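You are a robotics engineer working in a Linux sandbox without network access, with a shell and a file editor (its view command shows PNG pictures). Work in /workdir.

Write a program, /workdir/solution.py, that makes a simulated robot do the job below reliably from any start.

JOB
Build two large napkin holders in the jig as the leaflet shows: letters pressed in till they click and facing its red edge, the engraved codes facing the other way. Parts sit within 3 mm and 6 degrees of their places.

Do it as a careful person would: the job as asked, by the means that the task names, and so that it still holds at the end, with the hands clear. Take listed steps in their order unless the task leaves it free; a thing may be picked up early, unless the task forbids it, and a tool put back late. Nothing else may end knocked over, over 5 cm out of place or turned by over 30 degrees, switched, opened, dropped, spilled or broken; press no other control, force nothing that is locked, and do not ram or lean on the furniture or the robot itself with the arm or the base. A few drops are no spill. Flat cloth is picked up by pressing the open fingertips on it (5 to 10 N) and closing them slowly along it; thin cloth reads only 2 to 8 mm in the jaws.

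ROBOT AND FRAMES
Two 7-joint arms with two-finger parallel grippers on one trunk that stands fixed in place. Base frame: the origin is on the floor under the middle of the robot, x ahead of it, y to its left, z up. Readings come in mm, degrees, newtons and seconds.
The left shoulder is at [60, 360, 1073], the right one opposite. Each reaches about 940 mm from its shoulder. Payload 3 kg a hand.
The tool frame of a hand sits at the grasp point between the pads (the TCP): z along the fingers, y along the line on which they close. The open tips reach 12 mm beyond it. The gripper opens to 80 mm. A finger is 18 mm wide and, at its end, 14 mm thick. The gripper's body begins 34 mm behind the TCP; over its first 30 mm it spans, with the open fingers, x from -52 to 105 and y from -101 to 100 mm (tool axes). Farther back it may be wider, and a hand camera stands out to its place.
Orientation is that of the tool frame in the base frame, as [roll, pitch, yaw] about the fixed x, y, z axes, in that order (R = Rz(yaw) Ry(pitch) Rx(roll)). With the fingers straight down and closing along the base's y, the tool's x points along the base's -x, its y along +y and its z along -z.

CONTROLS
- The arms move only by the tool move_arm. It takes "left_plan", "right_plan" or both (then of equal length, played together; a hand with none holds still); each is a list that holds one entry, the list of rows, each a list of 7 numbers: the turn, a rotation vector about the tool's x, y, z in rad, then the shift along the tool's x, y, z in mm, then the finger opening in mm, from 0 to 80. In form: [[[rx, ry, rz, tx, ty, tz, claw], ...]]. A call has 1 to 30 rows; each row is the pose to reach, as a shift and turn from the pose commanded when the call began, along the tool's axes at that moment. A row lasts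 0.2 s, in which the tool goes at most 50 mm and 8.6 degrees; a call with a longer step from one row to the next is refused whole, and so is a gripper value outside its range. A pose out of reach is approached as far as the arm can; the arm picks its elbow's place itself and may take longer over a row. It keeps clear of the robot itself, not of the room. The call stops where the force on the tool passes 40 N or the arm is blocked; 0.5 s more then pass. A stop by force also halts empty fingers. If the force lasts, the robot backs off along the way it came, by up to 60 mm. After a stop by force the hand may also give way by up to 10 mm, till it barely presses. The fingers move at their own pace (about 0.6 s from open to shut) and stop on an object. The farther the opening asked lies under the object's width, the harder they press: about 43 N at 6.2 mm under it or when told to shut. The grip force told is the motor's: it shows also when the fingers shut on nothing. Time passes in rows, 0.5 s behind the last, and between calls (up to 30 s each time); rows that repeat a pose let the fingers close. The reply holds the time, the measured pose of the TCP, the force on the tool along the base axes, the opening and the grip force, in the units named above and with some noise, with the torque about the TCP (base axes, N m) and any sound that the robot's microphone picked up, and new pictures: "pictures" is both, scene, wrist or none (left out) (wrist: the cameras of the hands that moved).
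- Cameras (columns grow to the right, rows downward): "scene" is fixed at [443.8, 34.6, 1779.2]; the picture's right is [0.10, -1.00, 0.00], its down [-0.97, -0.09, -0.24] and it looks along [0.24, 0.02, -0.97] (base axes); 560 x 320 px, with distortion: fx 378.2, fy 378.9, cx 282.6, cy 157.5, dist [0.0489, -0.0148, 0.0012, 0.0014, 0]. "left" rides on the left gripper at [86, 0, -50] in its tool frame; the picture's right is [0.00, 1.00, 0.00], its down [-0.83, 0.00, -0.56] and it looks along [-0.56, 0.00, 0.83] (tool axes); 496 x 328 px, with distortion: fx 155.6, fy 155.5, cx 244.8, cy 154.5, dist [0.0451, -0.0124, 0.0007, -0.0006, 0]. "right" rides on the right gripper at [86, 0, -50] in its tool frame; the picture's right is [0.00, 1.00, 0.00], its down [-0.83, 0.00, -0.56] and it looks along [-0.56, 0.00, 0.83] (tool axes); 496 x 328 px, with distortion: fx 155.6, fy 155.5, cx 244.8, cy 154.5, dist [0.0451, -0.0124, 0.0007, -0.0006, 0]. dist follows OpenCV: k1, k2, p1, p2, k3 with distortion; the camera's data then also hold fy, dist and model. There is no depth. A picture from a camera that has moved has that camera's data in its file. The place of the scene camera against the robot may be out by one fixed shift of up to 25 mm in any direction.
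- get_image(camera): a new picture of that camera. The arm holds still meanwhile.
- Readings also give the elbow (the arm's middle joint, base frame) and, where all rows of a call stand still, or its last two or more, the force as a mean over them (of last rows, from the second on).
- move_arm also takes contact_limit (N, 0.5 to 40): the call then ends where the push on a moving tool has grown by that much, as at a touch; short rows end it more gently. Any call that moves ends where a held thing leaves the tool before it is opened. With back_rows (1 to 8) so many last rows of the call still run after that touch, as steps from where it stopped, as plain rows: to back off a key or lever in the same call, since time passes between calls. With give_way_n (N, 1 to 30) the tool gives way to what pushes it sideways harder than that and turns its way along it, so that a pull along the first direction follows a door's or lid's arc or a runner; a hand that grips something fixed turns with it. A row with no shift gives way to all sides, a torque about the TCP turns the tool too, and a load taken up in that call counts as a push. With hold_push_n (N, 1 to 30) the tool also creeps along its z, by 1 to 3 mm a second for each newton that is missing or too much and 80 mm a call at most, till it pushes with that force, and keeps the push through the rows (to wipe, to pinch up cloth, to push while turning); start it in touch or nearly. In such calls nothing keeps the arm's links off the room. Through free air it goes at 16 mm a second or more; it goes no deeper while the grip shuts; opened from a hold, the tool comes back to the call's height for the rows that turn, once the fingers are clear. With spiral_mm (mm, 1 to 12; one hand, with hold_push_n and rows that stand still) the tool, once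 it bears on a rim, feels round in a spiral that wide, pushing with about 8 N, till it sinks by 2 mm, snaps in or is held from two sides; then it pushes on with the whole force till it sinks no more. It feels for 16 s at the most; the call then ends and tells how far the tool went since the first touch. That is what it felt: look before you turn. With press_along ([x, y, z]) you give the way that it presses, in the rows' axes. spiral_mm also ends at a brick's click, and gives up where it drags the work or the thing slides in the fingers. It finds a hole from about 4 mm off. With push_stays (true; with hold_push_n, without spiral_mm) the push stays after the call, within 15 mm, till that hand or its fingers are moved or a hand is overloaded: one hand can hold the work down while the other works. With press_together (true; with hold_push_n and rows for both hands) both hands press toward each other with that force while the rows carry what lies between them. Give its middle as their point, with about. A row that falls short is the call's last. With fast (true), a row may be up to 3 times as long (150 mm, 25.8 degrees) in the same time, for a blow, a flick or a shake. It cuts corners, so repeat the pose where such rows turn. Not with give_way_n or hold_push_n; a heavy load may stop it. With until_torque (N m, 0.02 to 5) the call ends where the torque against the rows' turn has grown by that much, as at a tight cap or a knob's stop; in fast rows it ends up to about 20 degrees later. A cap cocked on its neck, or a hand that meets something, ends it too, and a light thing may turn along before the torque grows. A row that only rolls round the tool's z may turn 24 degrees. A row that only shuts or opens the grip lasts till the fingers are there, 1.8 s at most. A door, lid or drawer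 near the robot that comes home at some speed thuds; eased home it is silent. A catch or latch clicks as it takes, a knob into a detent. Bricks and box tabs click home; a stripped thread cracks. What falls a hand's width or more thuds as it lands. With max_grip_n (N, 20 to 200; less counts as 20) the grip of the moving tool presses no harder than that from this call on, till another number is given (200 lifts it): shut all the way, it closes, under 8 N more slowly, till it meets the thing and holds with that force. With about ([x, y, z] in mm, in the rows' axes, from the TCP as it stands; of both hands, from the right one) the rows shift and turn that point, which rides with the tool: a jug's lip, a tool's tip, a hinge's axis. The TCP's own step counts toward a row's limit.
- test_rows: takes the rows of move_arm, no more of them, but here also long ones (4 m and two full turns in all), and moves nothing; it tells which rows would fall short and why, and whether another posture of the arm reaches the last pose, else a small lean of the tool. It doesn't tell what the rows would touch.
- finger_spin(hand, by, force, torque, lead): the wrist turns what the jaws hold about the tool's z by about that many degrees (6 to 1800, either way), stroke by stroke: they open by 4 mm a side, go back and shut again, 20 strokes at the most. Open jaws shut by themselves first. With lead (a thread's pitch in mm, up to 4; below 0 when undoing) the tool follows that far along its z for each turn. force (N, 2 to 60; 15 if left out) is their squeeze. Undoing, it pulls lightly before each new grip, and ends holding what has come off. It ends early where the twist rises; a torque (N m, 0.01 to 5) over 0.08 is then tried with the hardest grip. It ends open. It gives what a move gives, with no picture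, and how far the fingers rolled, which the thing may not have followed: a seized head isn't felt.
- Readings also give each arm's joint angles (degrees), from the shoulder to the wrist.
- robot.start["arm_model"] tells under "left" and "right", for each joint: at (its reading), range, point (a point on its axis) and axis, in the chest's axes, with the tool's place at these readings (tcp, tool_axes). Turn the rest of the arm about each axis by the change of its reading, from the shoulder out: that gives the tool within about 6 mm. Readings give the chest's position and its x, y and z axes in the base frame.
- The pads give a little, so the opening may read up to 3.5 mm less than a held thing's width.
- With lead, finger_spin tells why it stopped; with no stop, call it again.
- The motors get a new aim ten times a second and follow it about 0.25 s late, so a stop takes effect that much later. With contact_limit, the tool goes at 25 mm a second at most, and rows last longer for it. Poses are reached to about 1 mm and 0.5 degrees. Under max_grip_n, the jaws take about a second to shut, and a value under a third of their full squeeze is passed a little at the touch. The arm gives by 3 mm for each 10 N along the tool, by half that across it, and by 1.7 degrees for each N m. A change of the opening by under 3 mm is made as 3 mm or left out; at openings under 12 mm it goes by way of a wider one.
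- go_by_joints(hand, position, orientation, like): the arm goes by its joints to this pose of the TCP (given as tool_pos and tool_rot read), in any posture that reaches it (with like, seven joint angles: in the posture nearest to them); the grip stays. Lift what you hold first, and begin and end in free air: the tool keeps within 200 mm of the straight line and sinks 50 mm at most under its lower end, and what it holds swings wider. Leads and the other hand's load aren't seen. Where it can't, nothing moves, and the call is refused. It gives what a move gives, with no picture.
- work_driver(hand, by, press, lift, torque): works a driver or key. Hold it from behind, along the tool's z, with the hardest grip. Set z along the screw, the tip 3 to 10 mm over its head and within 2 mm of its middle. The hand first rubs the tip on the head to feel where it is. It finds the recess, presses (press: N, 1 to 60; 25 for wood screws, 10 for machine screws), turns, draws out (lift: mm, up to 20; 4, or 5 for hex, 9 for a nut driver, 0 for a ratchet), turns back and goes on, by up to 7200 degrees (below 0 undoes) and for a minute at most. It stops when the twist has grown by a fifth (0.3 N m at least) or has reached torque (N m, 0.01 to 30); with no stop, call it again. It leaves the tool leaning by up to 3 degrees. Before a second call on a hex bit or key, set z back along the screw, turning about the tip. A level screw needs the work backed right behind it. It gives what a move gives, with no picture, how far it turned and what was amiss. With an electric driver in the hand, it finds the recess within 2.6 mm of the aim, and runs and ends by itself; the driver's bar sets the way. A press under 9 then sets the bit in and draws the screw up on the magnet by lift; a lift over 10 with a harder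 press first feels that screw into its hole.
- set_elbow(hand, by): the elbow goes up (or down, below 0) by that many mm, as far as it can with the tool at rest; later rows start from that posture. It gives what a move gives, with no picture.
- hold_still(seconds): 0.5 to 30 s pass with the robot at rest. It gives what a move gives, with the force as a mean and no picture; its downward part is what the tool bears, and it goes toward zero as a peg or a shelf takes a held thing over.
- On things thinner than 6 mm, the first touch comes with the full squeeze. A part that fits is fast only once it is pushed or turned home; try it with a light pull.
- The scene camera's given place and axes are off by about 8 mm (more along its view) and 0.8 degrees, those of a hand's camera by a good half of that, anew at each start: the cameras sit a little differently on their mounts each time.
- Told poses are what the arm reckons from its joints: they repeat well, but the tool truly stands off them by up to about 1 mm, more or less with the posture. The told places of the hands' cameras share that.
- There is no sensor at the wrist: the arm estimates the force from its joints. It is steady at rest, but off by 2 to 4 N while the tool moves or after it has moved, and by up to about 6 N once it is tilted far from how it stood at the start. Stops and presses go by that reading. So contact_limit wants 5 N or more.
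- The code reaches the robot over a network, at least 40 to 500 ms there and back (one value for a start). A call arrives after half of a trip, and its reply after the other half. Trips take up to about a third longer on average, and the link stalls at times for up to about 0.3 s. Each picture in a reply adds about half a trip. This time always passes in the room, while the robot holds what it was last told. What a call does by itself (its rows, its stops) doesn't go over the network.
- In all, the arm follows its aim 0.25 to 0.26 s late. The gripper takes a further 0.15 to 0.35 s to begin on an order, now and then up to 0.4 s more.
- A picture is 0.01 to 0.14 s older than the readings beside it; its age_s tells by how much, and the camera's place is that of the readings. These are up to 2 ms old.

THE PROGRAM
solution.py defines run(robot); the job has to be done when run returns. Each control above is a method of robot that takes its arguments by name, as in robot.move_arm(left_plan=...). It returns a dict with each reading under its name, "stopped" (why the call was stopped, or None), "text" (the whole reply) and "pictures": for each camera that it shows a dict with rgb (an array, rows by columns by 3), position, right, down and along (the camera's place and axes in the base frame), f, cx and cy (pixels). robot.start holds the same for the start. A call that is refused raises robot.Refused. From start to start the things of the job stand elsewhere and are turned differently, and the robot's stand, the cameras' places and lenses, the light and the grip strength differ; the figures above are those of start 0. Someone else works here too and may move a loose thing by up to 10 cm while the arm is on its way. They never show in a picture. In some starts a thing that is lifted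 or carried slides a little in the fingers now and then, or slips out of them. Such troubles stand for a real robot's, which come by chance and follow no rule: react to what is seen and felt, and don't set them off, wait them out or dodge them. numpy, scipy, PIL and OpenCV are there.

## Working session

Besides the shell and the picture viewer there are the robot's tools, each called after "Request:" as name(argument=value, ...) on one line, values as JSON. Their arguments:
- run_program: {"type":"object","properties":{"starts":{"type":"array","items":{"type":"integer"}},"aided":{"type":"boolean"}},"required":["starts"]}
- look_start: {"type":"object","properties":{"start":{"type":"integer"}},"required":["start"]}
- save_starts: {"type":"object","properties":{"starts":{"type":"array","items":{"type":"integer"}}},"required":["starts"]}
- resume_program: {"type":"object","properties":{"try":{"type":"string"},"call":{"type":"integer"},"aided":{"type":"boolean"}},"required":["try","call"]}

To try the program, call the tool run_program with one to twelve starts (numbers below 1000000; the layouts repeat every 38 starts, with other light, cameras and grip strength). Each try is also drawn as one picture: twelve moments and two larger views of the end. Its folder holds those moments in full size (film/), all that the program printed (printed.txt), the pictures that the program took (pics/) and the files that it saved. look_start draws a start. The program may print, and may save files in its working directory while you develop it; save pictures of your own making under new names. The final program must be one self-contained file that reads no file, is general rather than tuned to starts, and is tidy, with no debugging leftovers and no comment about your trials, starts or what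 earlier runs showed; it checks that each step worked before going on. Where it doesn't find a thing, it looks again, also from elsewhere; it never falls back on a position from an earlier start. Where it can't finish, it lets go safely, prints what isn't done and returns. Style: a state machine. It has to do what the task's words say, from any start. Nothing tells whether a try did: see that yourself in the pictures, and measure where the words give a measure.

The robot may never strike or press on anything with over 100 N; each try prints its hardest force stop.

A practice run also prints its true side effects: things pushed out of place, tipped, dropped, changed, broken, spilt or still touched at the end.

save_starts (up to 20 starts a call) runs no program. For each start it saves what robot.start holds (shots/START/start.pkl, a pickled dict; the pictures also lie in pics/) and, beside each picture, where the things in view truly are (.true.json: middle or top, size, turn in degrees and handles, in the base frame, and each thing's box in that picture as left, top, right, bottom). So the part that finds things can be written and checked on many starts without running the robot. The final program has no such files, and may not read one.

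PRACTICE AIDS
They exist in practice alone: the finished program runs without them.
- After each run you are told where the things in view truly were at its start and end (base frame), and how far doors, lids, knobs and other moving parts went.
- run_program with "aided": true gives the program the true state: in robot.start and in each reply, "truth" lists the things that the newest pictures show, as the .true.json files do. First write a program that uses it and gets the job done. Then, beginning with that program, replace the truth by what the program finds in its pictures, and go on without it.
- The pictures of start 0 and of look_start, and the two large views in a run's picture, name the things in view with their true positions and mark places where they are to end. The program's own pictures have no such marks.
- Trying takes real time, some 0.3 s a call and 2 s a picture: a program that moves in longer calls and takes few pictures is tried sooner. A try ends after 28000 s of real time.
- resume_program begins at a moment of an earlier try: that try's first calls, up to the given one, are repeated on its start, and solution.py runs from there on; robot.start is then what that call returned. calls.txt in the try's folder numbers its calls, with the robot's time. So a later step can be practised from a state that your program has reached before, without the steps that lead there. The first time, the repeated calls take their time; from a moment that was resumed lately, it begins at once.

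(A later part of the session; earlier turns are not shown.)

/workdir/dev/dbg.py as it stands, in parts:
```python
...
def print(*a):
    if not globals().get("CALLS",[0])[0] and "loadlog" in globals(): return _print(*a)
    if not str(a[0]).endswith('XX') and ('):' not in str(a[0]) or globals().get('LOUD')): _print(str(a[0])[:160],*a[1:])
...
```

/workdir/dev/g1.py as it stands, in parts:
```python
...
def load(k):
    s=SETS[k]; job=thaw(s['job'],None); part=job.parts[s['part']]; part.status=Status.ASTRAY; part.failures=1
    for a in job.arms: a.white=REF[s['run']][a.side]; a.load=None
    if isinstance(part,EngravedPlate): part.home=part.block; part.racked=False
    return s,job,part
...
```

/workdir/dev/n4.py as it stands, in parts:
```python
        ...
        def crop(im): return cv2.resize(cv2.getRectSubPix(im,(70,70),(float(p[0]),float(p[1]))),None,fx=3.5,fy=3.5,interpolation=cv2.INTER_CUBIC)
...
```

Request:
run_program(starts=[236,237,238,239,240,241,242,243,244,245])

```text
start 236: the program ran to its end; ended at 3348 s after 1618 calls; force stops 0; side effects: none; picture: runs/106_start236/film.png
truly, at the start (base frame, mm): large slotted foot middle [605.0, 320.0, 758.0], turned -90.0 degrees; large engraved plate middle [695.0, 320.0, 804.0], turned -90.0 degrees; large drilled plate middle [828.0, 320.0, 797.0], turned -90.0 degrees; large slotted foot middle [605.0, -310.0, 758.0], turned -90.0 degrees; large engraved plate middle [695.0, -310.0, 804.0], turned -90.0 degrees; large drilled plate middle [827.0, -310.0, 797.0], turned -90.0 degrees; large letter k middle [676.0, 146.0, 755.0], turned -90.0 degrees; large letter n middle [676.0, 74.0, 755.0], turned -90.0 degrees; large digit eight middle [608.0, 110.0, 755.0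], turned -90.0 degrees; large digit five middle [608.0, 162.0, 755.0], turned -90.0 degrees; large digit eight middle [608.0, 58.0, 755.0], turned -90.0 degrees; large letter k middle [676.0, -136.0, 755.0], turned -90.0 degrees; large letter n middle [676.0, -64.0, 755.0], turned -90.0 degrees; large digit eight middle [608.0, -48.0, 755.0], turned -90.0 degrees; large digit five middle [608.0, -152.0, 755.0], turned -90.0 degrees; large digit eight middle [608.0, -100.0, 755.0], turned -90.0 degrees
truly, at the end (base frame, mm): large slotted foot middle [805.0, 100.0, 753.0], turned -90.0 degrees; large engraved plate middle [827.0, 100.0, 806.0], turned 89.0 degrees; large drilled plate middle [783.0, -90.0, 805.0], turned -89.0 degrees; large slotted foot middle [805.0, -90.0, 753.0], turned -90.0 degrees; large engraved plate middle [827.0, -90.0, 806.0], turned 91.0 degrees; large drilled plate middle [783.0, 101.0, 805.0], turned -91.0 degrees; large letter k middle [780.0, 121.0, 830.0], turned -91.0 degrees; large letter n middle [779.0, 82.0, 830.0], turned 89.0 degrees; large letter k middle [779.0, -69.0, 830.0], turned -89.0 degrees; large letter n middle [779.0, -109.0, 830.0], turned -89.0 degrees
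install (left N): it did not click
install (right 5): it did not click
Both napkin holders are built.

start 237: the program ran to its end; ended at 2424 s after 1197 calls; force stops 0; side effects: none; picture: runs/106_start237/film.png
truly, at the start (base frame, mm): large slotted foot middle [505.0, 220.0, 758.0], turned -90.0 degrees; large engraved plate middle [595.0, 220.0, 804.0], turned -90.0 degrees; large drilled plate middle [728.0, 220.0, 797.0], turned -90.0 degrees; large slotted foot middle [505.0, -410.0, 758.0], turned -90.0 degrees; large engraved plate middle [595.0, -410.0, 804.0], turned -90.0 degrees; large drilled plate middle [728.0, -410.0, 797.0], turned -90.0 degrees; large letter k middle [576.0, 46.0, 755.0], turned -90.0 degrees; large letter n middle [576.0, -26.0, 755.0], turned -90.0 degrees; large digit eight middle [508.0, 10.0, 755.0], turned -90.0 degrees; large digit five middle [508.0, 62.0, 755.0], turned -90.0 degrees; large digit eight middle [508.0, -42.0, 755.0], turned -90.0 degrees; large letter k middle [576.0, -236.0, 755.0], turned -90.0 degrees; large letter n middle [576.0, -164.0, 755.0], turned -90.0 degrees; large digit eight middle [508.0, -148.0, 755.0], turned -90.0 degrees; large digit five middle [508.0, -252.0, 755.0], turned -90.0 degrees; large digit eight middle [508.0, -200.0, 755.0], turned -90.0 degrees
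truly, at the end (base frame, mm): large slotted foot middle [705.0, 0.0, 753.0], turned -90.0 degrees; large engraved plate middle [728.0, 1.0, 806.0], turned 90.0 degrees; large drilled plate middle [683.0, -191.0, 805.0], turned -89.0 degrees; large slotted foot middle [705.0, -190.0, 753.0], turned -90.0 degrees; large engraved plate middle [727.0, -190.0, 806.0], turned 91.0 degrees; large drilled plate middle [683.0, 1.0, 805.0], turned -90.0 degrees; large letter k middle [680.0, 22.0, 830.0], turned -90.0 degrees; large letter n middle [680.0, -18.0, 830.0], turned -90.0 degrees; large digit eight middle [680.0, 24.0, 785.0], turned -90.0 degrees; large digit five middle [680.0, 2.0, 785.0], turned -90.0 degrees; large digit eight middle [680.0, -21.0, 785.0], turned -90.0 degrees; large letter k middle [679.0, -170.0, 830.0], turned -89.0 degrees; large letter n middle [680.0, -210.0, 830.0], turned -89.0 degrees; large digit eight middle [680.0, -213.0, 785.0], turned -89.0 degrees; large digit five middle [679.0, -190.0, 785.0], turned -89.0 degrees; large digit eight middle [679.0, -168.0, 785.0], turned -89.0 degrees
install (left first 8): it did not click
Both napkin holders are built.

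start 238: the program ran to its end; ended at 3509 s after 1917 calls; force stops 0; side effects: none; picture: runs/106_start238/film.png
truly, at the start (base frame, mm): large slotted foot middle [605.0, 270.0, 758.0], turned -90.0 degrees; large engraved plate middle [695.0, 270.0, 804.0], turned -90.0 degrees; large drilled plate middle [828.0, 270.0, 797.0], turned -90.0 degrees; large slotted foot middle [605.0, -360.0, 758.0], turned -90.0 degrees; large engraved plate middle [695.0, -360.0, 804.0], turned -90.0 degrees; large drilled plate middle [827.0, -360.0, 797.0], turned -90.0 degrees; large letter k middle [676.0, 96.0, 755.0], turned -90.0 degrees; large letter n middle [676.0, 24.0, 755.0], turned -90.0 degrees; large digit eight middle [608.0, 60.0, 755.0], turned -90.0 degrees; large digit five middle [608.0, 112.0, 755.0], turned -90.0 degrees; large digit eight middle [608.0, 8.0, 755.0], turned -90.0 degrees; large letter k middle [676.0, -186.0, 755.0], turned -90.0 degrees; large letter n middle [676.0, -114.0, 755.0], turned -90.0 degrees; large digit eight middle [608.0, -98.0, 755.0], turned -90.0 degrees; large digit five middle [608.0, -202.0, 755.0], turned -90.0 degrees; large digit eight middle [608.0, -150.0, 755.0], turned -90.0 degrees
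truly, at the end (base frame, mm): large slotted foot middle [805.0, 50.0, 753.0], turned -90.0 degrees; large engraved plate middle [827.0, 50.0, 806.0], turned 90.0 degrees; large drilled plate middle [783.0, -141.0, 805.0], turned -90.0 degrees; large slotted foot middle [805.0, -141.0, 753.0], turned -90.0 degrees; large engraved plate middle [827.0, -140.0, 806.0], turned 90.0 degrees; large drilled plate middle [783.0, 51.0, 805.0], turned -90.0 degrees; large letter k middle [780.0, 71.0, 830.0], turned -90.0 degrees; large letter n middle [779.0, 32.0, 830.0], turned -90.0 degrees; large digit eight middle [780.0, 74.0, 785.0], turned -90.0 degrees; large digit eight middle [779.0, 29.0, 785.0], turned -90.0 degrees; large letter k middle [779.0, -120.0, 830.0], turned -90.0 degrees; large letter n middle [780.0, -160.0, 830.0], turned -90.0 degrees; large digit eight middle [780.0, -163.0, 785.0], turned -90.0 degrees; large digit five middle [780.0, -140.0, 785.0], turned -90.0 degrees; large digit eight middle [779.0, -118.0, 785.0], turned -90.0 degrees
take (left foot): it slipped out of the left hand
take (right foot): it slipped out of the right hand
install (left 5): it did not click
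restock (left 5): it slipped out of the left hand
restock (left 5): it slipped out of the left hand
restock (left 5): it did not come free
Both napkin holders are built.

start 239: the program ran to its end; ended at 2073 s after 1072 calls; force stops 0; side effects: none; picture: runs/106_start239/film.png
truly, at the start (base frame, mm): large slotted foot middle [605.0, 220.0, 758.0], turned -90.0 degrees; large engraved plate middle [695.0, 220.0, 804.0], turned -90.0 degrees; large drilled plate middle [828.0, 220.0, 797.0], turned -90.0 degrees; large slotted foot middle [605.0, -410.0, 758.0], turned -90.0 degrees; large engraved plate middle [695.0, -410.0, 804.0], turned -90.0 degrees; large drilled plate middle [827.0, -410.0, 797.0], turned -90.0 degrees; large letter k middle [676.0, 46.0, 755.0], turned -90.0 degrees; large letter n middle [676.0, -26.0, 755.0], turned -90.0 degrees; large digit eight middle [608.0, 10.0, 755.0], turned -90.0 degrees; large digit five middle [608.0, 62.0, 755.0], turned -90.0 degrees; large digit eight middle [608.0, -42.0, 755.0], turned -90.0 degrees; large letter k middle [676.0, -236.0, 755.0], turned -90.0 degrees; large letter n middle [676.0, -164.0, 755.0], turned -90.0 degrees; large digit eight middle [608.0, -148.0, 755.0], turned -90.0 degrees; large digit five middle [608.0, -252.0, 755.0], turned -90.0 degrees; large digit eight middle [608.0, -200.0, 755.0], turned -90.0 degrees
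truly, at the end (base frame, mm): large slotted foot middle [805.0, 0.0, 753.0], turned -90.0 degrees; large engraved plate middle [827.0, 0.0, 806.0], turned 89.0 degrees; large drilled plate middle [783.0, -190.0, 805.0], turned -89.0 degrees; large slotted foot middle [805.0, -190.0, 753.0], turned -90.0 degrees; large engraved plate middle [827.0, -190.0, 806.0], turned 90.0 degrees; large drilled plate middle [783.0, 1.0, 805.0], turned -91.0 degrees; large letter k middle [780.0, 21.0, 830.0], turned -91.0 degrees; large letter n middle [779.0, -18.0, 830.0], turned -91.0 degrees; large letter k middle [779.0, -170.0, 830.0], turned -89.0 degrees; large letter n middle [780.0, -210.0, 830.0], turned -89.0 degrees
Both napkin holders are built.

start 240: the program ran to its end; ended at 2204 s after 1082 calls; force stops 0; side effects: none; picture: runs/106_start240/film.png
truly, at the start (base frame, mm): large slotted foot middle [605.0, 420.0, 758.0], turned -90.0 degrees; large engraved plate middle [695.0, 420.0, 804.0], turned -90.0 degrees; large drilled plate middle [828.0, 420.0, 797.0], turned -90.0 degrees; large slotted foot middle [605.0, -210.0, 758.0], turned -90.0 degrees; large engraved plate middle [695.0, -210.0, 804.0], turned -90.0 degrees; large drilled plate middle [828.0, -210.0, 797.0], turned -90.0 degrees; large letter k middle [676.0, 246.0, 755.0], turned -90.0 degrees; large letter n middle [676.0, 174.0, 755.0], turned -90.0 degrees; large digit eight middle [608.0, 210.0, 755.0], turned -90.0 degrees; large digit five middle [608.0, 262.0, 755.0], turned -90.0 degrees; large digit eight middle [608.0, 158.0, 755.0], turned -90.0 degrees; large letter k middle [676.0, -36.0, 755.0], turned -90.0 degrees; large letter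 n middle [676.0, 36.0, 755.0], turned -90.0 degrees; large digit eight middle [608.0, 52.0, 755.0], turned -90.0 degrees; large digit five middle [608.0, -52.0, 755.0], turned -90.0 degrees; large digit eight middle [608.0, 0.0, 755.0], turned -90.0 degrees
truly, at the end (base frame, mm): large slotted foot middle [805.0, 200.0, 753.0], turned -90.0 degrees; large engraved plate middle [827.0, 200.0, 806.0], turned 90.0 degrees; large drilled plate middle [783.0, 10.0, 805.0], turned -89.0 degrees; large slotted foot middle [805.0, 10.0, 753.0], turned -90.0 degrees; large engraved plate middle [827.0, 11.0, 806.0], turned 91.0 degrees; large drilled plate middle [783.0, 201.0, 805.0], turned -91.0 degrees; large letter k middle [780.0, 221.0, 830.0], turned -91.0 degrees; large letter n middle [779.0, 182.0, 830.0], turned -91.0 degrees; large digit eight middle [780.0, 224.0, 785.0], turned -91.0 degrees; large digit five middle [779.0, 201.0, 785.0], turned -91.0 degrees; large digit eight middle [779.0, 179.0, 785.0], turned -91.0 degrees; large letter k middle [779.0, 31.0, 830.0], turned -89.0 degrees; large letter n middle [780.0, -9.0, 830.0], turned -89.0 degrees; large digit eight middle [780.0, -12.0, 785.0], turned -89.0 degrees; large digit five middle [779.0, 11.0, 785.0], turned -89.0 degrees; large digit eight middle [779.0, 33.0, 785.0], turned -89.0 degrees
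Both napkin holders are built.

start 241: the program ran to its end; ended at 3152 s after 1721 calls; force stops 0; side effects: none; picture: runs/106_start241/film.png
truly, at the start (base frame, mm): large slotted foot middle [605.0, 220.0, 758.0], turned -90.0 degrees; large engraved plate middle [695.0, 220.0, 804.0], turned -90.0 degrees; large drilled plate middle [828.0, 220.0, 797.0], turned -90.0 degrees; large slotted foot middle [605.0, -410.0, 758.0], turned -90.0 degrees; large engraved plate middle [695.0, -410.0, 804.0], turned -90.0 degrees; large drilled plate middle [827.0, -410.0, 797.0], turned -90.0 degrees; large letter k middle [676.0, 46.0, 755.0], turned -90.0 degrees; large letter n middle [676.0, -26.0, 755.0], turned -90.0 degrees; large digit eight middle [608.0, 10.0, 755.0], turned -90.0 degrees; large digit five middle [608.0, 62.0, 755.0], turned -90.0 degrees; large digit eight middle [608.0, -42.0, 755.0], turned -90.0 degrees; large letter k middle [676.0, -236.0, 755.0], turned -90.0 degrees; large letter n middle [676.0, -164.0, 755.0], turned -90.0 degrees; large digit eight middle [608.0, -148.0, 755.0], turned -90.0 degrees; large digit five middle [608.0, -252.0, 755.0], turned -90.0 degrees; large digit eight middle [608.0, -200.0, 755.0], turned -90.0 degrees
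truly, at the end (base frame, mm): large slotted foot middle [805.0, 0.0, 753.0], turned -90.0 degrees; large engraved plate middle [827.0, 0.0, 806.0], turned 89.0 degrees; large drilled plate middle [783.0, -191.0, 805.0], turned -89.0 degrees; large slotted foot middle [805.0, -191.0, 753.0], turned -90.0 degrees; large engraved plate middle [827.0, -190.0, 806.0], turned 90.0 degrees; large drilled plate middle [783.0, 1.0, 805.0], turned -91.0 degrees; large letter k middle [780.0, 21.0, 830.0], turned -91.0 degrees; large letter n middle [779.0, -18.0, 830.0], turned -91.0 degrees; large digit eight middle [780.0, 24.0, 785.0], turned -91.0 degrees; large digit five middle [779.0, 1.0, 785.0], turned -91.0 degrees; large digit eight middle [779.0, -21.0, 785.0], turned -91.0 degrees; large letter k middle [779.0, -170.0, 830.0], turned -89.0 degrees; large letter n middle [779.0, -210.0, 830.0], turned -89.0 degrees; large digit eight middle [779.0, -213.0, 785.0], turned -89.0 degrees; large digit five middle [779.0, -190.0, 785.0], turned -89.0 degrees; large digit eight middle [779.0, -168.0, 785.0], turned -89.0 degrees
install (right last 8): it slipped out of the right hand
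install (right last 8): its pins did not find their holes
install (right K): it slipped out of the right hand
restock (right K): it slipped out of the right hand
restock (right K): it slipped out of the right hand
recover (right K): the right arm was stopped (stopped in row 2 (right hand): the held thing left the tool; the commanded pose is now the measured one)
find (right N): it does not lie on its rails
Both napkin holders are built.

start 242: the program ran to its end; ended at 1971 s after 1099 calls; force stops 0; side effects: none; picture: runs/106_start242/film.png
truly, at the start (base frame, mm): large slotted foot middle [605.0, 270.0, 758.0], turned -90.0 degrees; large engraved plate middle [695.0, 270.0, 804.0], turned -90.0 degrees; large drilled plate middle [828.0, 270.0, 797.0], turned -90.0 degrees; large slotted foot middle [605.0, -360.0, 758.0], turned -90.0 degrees; large engraved plate middle [695.0, -360.0, 804.0], turned -90.0 degrees; large drilled plate middle [828.0, -360.0, 797.0], turned -90.0 degrees; large letter k middle [676.0, 96.0, 755.0], turned -90.0 degrees; large letter n middle [676.0, 24.0, 755.0], turned -90.0 degrees; large digit eight middle [608.0, 60.0, 755.0], turned -90.0 degrees; large digit five middle [608.0, 112.0, 755.0], turned -90.0 degrees; large digit eight middle [608.0, 8.0, 755.0], turned -90.0 degrees; large letter k middle [676.0, -186.0, 755.0], turned -90.0 degrees; large letter n middle [676.0, -114.0, 755.0], turned -90.0 degrees; large digit eight middle [608.0, -98.0, 755.0], turned -90.0 degrees; large digit five middle [608.0, -202.0, 755.0], turned -90.0 degrees; large digit eight middle [608.0, -150.0, 755.0], turned -90.0 degrees
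truly, at the end (base frame, mm): large slotted foot middle [805.0, 50.0, 753.0], turned -90.0 degrees; large engraved plate middle [827.0, 50.0, 806.0], turned 89.0 degrees; large drilled plate middle [783.0, -141.0, 805.0], turned -89.0 degrees; large slotted foot middle [805.0, -140.0, 753.0], turned -90.0 degrees; large engraved plate middle [827.0, -140.0, 806.0], turned 90.0 degrees; large drilled plate middle [783.0, 51.0, 805.0], turned -91.0 degrees; large letter k middle [780.0, 72.0, 830.0], turned -91.0 degrees; large letter n middle [779.0, 32.0, 830.0], turned -91.0 degrees; large letter k middle [779.0, -120.0, 830.0], turned -89.0 degrees; large letter n middle [780.0, -160.0, 830.0], turned -89.0 degrees
Both napkin holders are built.

start 243: the program ran to its end; ended at 2218 s after 1117 calls; force stops 0; side effects: none; picture: runs/106_start243/film.png
truly, at the start (base frame, mm): large slotted foot middle [605.0, 270.0, 758.0], turned -90.0 degrees; large engraved plate middle [695.0, 270.0, 804.0], turned -90.0 degrees; large drilled plate middle [828.0, 270.0, 797.0], turned -90.0 degrees; large slotted foot middle [605.0, -360.0, 758.0], turned -90.0 degrees; large engraved plate middle [695.0, -360.0, 804.0], turned -90.0 degrees; large drilled plate middle [828.0, -360.0, 797.0], turned -90.0 degrees; large letter k middle [676.0, 96.0, 755.0], turned -90.0 degrees; large letter n middle [676.0, 24.0, 755.0], turned -90.0 degrees; large digit eight middle [608.0, 60.0, 755.0], turned -90.0 degrees; large digit five middle [608.0, 112.0, 755.0], turned -90.0 degrees; large digit eight middle [608.0, 8.0, 755.0], turned -90.0 degrees; large letter k middle [676.0, -186.0, 755.0], turned -90.0 degrees; large letter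 n middle [676.0, -114.0, 755.0], turned -90.0 degrees; large digit eight middle [608.0, -98.0, 755.0], turned -90.0 degrees; large digit five middle [608.0, -202.0, 755.0], turned -90.0 degrees; large digit eight middle [608.0, -150.0, 755.0], turned -90.0 degrees
truly, at the end (base frame, mm): large slotted foot middle [805.0, 50.0, 753.0], turned -90.0 degrees; large engraved plate middle [827.0, 50.0, 806.0], turned 90.0 degrees; large drilled plate middle [783.0, -140.0, 805.0], turned -89.0 degrees; large slotted foot middle [805.0, -140.0, 753.0], turned -90.0 degrees; large engraved plate middle [827.0, -139.0, 806.0], turned 90.0 degrees; large drilled plate middle [783.0, 50.0, 805.0], turned -91.0 degrees; large letter k middle [779.0, 71.0, 830.0], turned -91.0 degrees; large letter n middle [779.0, 31.0, 830.0], turned -91.0 degrees; large digit eight middle [780.0, 74.0, 785.0], turned -91.0 degrees; large digit five middle [779.0, 51.0, 785.0], turned -91.0 degrees; large digit eight middle [779.0, 29.0, 785.0], turned -91.0 degrees; large letter k middle [779.0, -119.0, 830.0], turned -89.0 degrees; large letter n middle [779.0, -159.0, 830.0], turned -89.0 degrees; large digit eight middle [780.0, -162.0, 785.0], turned -89.0 degrees; large digit five middle [779.0, -139.0, 785.0], turned -89.0 degrees; large digit eight middle [779.0, -117.0, 785.0], turned -89.0 degrees
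Both napkin holders are built.

start 244: the program ran to its end; ended at 2571 s after 1422 calls; force stops 0; side effects: none; picture: runs/106_start244/film.png
truly, at the start (base frame, mm): large slotted foot middle [555.0, 420.0, 758.0], turned -90.0 degrees; large engraved plate middle [645.0, 420.0, 804.0], turned -90.0 degrees; large drilled plate middle [778.0, 420.0, 797.0], turned -90.0 degrees; large slotted foot middle [555.0, -210.0, 758.0], turned -90.0 degrees; large engraved plate middle [645.0, -210.0, 804.0], turned -90.0 degrees; large drilled plate middle [777.0, -210.0, 797.0], turned -90.0 degrees; large letter k middle [626.0, 246.0, 755.0], turned -90.0 degrees; large letter n middle [626.0, 174.0, 755.0], turned -90.0 degrees; large digit eight middle [558.0, 210.0, 755.0], turned -90.0 degrees; large digit five middle [558.0, 262.0, 755.0], turned -90.0 degrees; large digit eight middle [558.0, 158.0, 755.0], turned -90.0 degrees; large letter k middle [626.0, -36.0, 755.0], turned -90.0 degrees; large letter n middle [626.0, 36.0, 755.0], turned -90.0 degrees; large digit eight middle [558.0, 52.0, 755.0], turned -90.0 degrees; large digit five middle [558.0, -52.0, 755.0], turned -90.0 degrees; large digit eight middle [558.0, 0.0, 755.0], turned -90.0 degrees
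truly, at the end (base frame, mm): large slotted foot middle [755.0, 200.0, 753.0], turned -90.0 degrees; large engraved plate middle [777.0, 200.0, 806.0], turned 89.0 degrees; large drilled plate middle [733.0, 9.0, 805.0], turned -89.0 degrees; large slotted foot middle [755.0, 10.0, 753.0], turned -90.0 degrees; large engraved plate middle [777.0, 10.0, 806.0], turned 91.0 degrees; large drilled plate middle [733.0, 200.0, 805.0], turned -91.0 degrees; large letter k middle [730.0, 221.0, 830.0], turned -91.0 degrees; large letter n middle [729.0, 181.0, 830.0], turned -91.0 degrees; large digit eight middle [730.0, 224.0, 785.0], turned -91.0 degrees; large digit five middle [729.0, 201.0, 785.0], turned -91.0 degrees; large digit eight middle [729.0, 179.0, 785.0], turned -91.0 degrees; large letter k middle [729.0, 30.0, 830.0], turned -89.0 degrees; large letter n middle [730.0, -10.0, 830.0], turned -89.0 degrees; large digit eight middle [730.0, -13.0, 785.0], turned -89.0 degrees; large digit five middle [729.0, 10.0, 785.0], turned -89.0 degrees; large digit eight middle [729.0, 32.0, 785.0], turned -89.0 degrees
install (right last 8): it did not click
Both napkin holders are built.

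start 245: the program ran to its end; ended at 2541 s after 1344 calls; force stops 0; side effects: none; picture: runs/106_start245/film.png
truly, at the start (base frame, mm): large slotted foot middle [655.0, 370.0, 758.0], turned -90.0 degrees; large engraved plate middle [745.0, 370.0, 804.0], turned -90.0 degrees; large drilled plate middle [878.0, 370.0, 797.0], turned -90.0 degrees; large slotted foot middle [655.0, -260.0, 758.0], turned -90.0 degrees; large engraved plate middle [745.0, -260.0, 804.0], turned -90.0 degrees; large drilled plate middle [877.0, -260.0, 797.0], turned -90.0 degrees; large letter k middle [726.0, 196.0, 755.0], turned -90.0 degrees; large letter n middle [726.0, 124.0, 755.0], turned -90.0 degrees; large digit eight middle [658.0, 160.0, 755.0], turned -90.0 degrees; large digit five middle [658.0, 212.0, 755.0], turned -90.0 degrees; large digit eight middle [658.0, 108.0, 755.0], turned -90.0 degrees; large letter k middle [726.0, -86.0, 755.0], turned -90.0 degrees; large letter n middle [726.0, -14.0, 755.0], turned -90.0 degrees; large digit eight middle [658.0, 2.0, 755.0], turned -90.0 degrees; large digit five middle [658.0, -102.0, 755.0], turned -90.0 degrees; large digit eight middle [658.0, -50.0, 755.0], turned -90.0 degrees
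truly, at the end (base frame, mm): large slotted foot middle [855.0, 150.0, 753.0], turned -90.0 degrees; large engraved plate middle [877.0, 150.0, 806.0], turned 90.0 degrees; large drilled plate middle [832.0, -40.0, 805.0], turned -90.0 degrees; large slotted foot middle [855.0, -40.0, 753.0], turned -90.0 degrees; large engraved plate middle [877.0, -39.0, 806.0], turned 90.0 degrees; large drilled plate middle [833.0, 151.0, 805.0], turned -91.0 degrees; large letter k middle [830.0, 171.0, 830.0], turned -91.0 degrees; large letter n middle [829.0, 132.0, 830.0], turned -91.0 degrees; large digit eight middle [830.0, 174.0, 785.0], turned -91.0 degrees; large digit five middle [829.0, 151.0, 785.0], turned -91.0 degrees; large digit eight middle [829.0, 129.0, 785.0], turned -91.0 degrees; large letter k middle [829.0, -19.0, 830.0], turned -90.0 degrees; large letter n middle [829.0, -59.0, 830.0], turned -90.0 degrees; large digit eight middle [829.0, -62.0, 785.0], turned -90.0 degrees; large digit five middle [829.0, -39.0, 785.0], turned -90.0 degrees; large digit eight middle [829.0, -17.0, 785.0], turned -90.0 degrees
install (right K): it slipped out of the right hand
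restock (right K): it slipped out of the right hand
restock (right K): it slipped out of the right hand
Both napkin holders are built.
```

```bash
cd /workdir; cmp solution.py clean_106.py && echo same; python3 - <<'EOF'
import glob,json,os,numpy as np
from PIL import Image, ImageDraw
b=os.path.basename
im=Image.new('RGB',(4*390,2*390))
for k,n in enumerate((236,238,239,242)):
    d=f'runs/106_start{n}/pics/'
    fs=sorted([f for f in glob.glob(d+'*.json') if 'scene' not in f],key=lambda f:int(b(f).split('_')[0]))
    J={f:json.load(open(f)) for f in fs}
    front=[f for f in fs if J[f]['along'][0]>0.5 and J[f]['position'][2]>985]
    for r,f in enumerate(front[-2:]):
        print(n,b(f),np.round(J[f]['position']))
        i=Image.open(f[:-4]+'png').convert('RGB').crop((183,125,313,255)).resize((390,390),Image.BICUBIC)
        ImageDraw.Draw(i).text((4,4),f'{n} {b(f)}',fill=(0,255,255)); im.paste(i,(k*390,r*390))
im.save('v/a.png')
EOF
```

```text
same
236 1608_right.json [ 594.   83. 1009.]
236 1660_left.json [ 593.  -71. 1007.]
238 1914_right.json [ 593.   32. 1006.]
238 1960_left.json [ 590. -120. 1006.]
239 1057_right.json [ 592.  -16. 1006.]
239 1104_left.json [ 592. -172. 1006.]
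242 1084_right.json [ 594.   33. 1007.]
242 1131_left.json [ 592. -121. 1006.]
```

View /workdir/v/a.png

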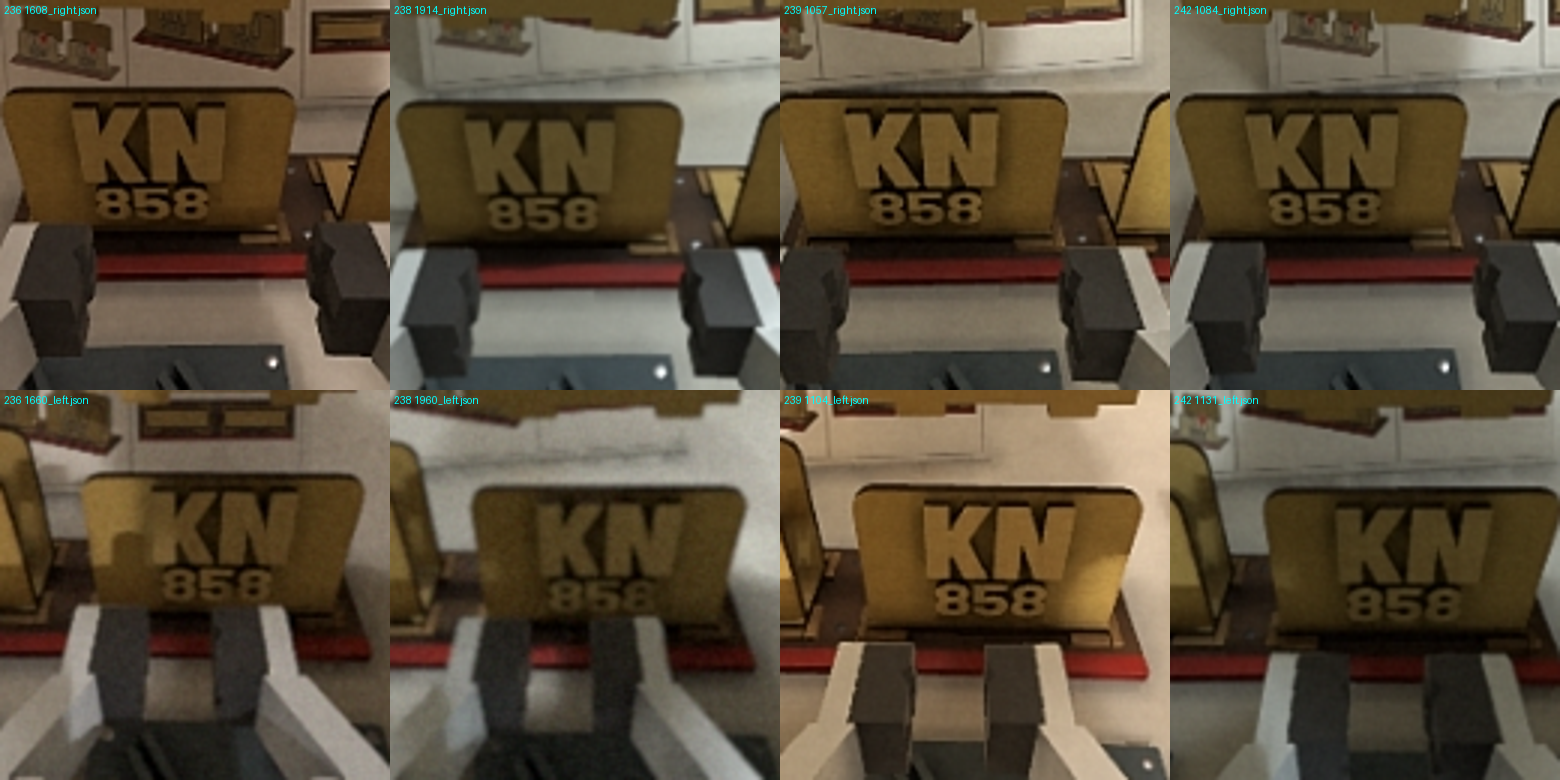

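View /workdir/runs/106_start238/film.png

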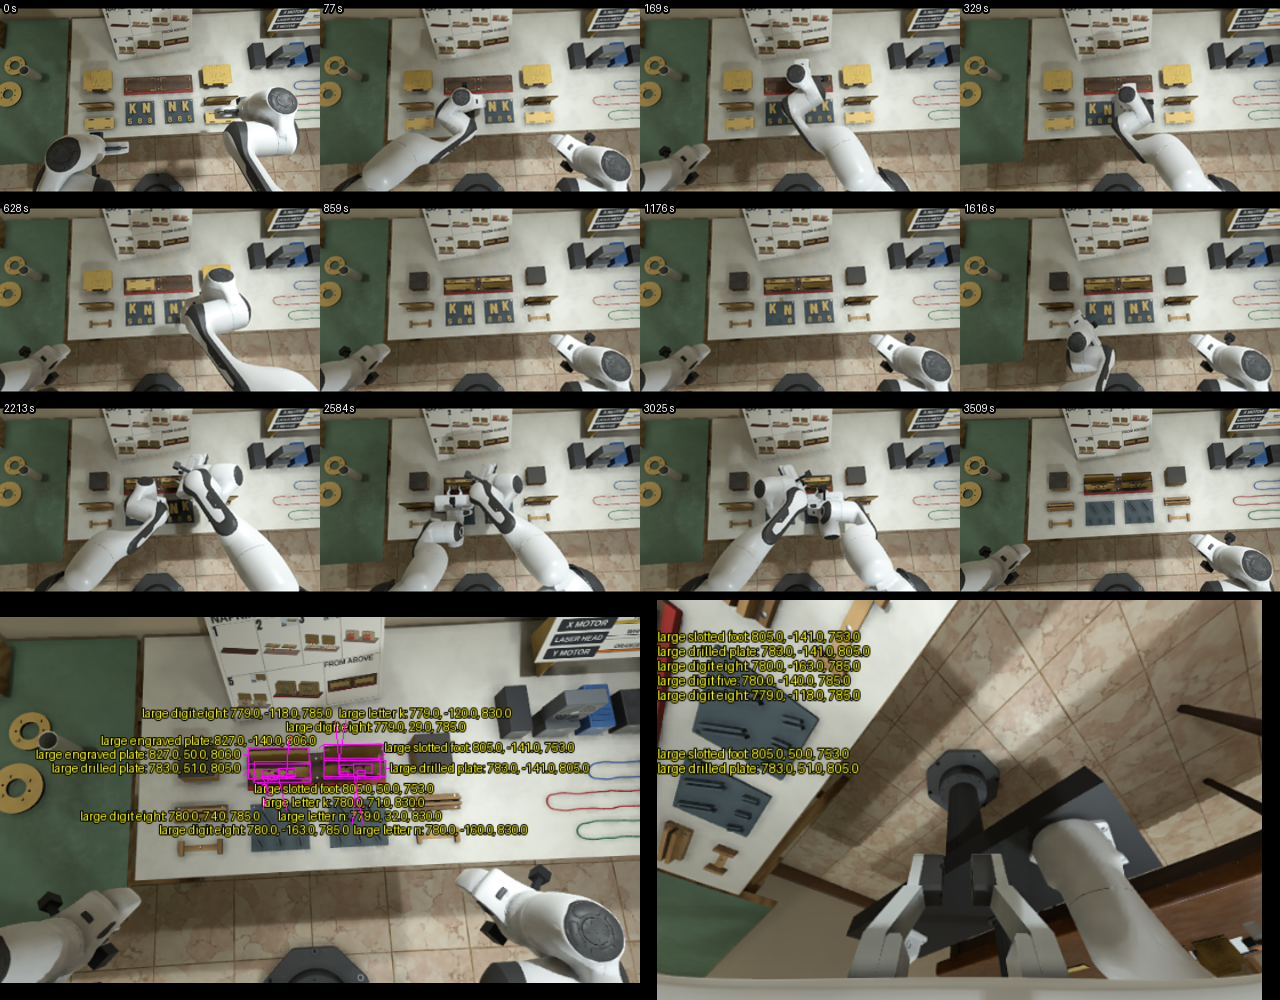

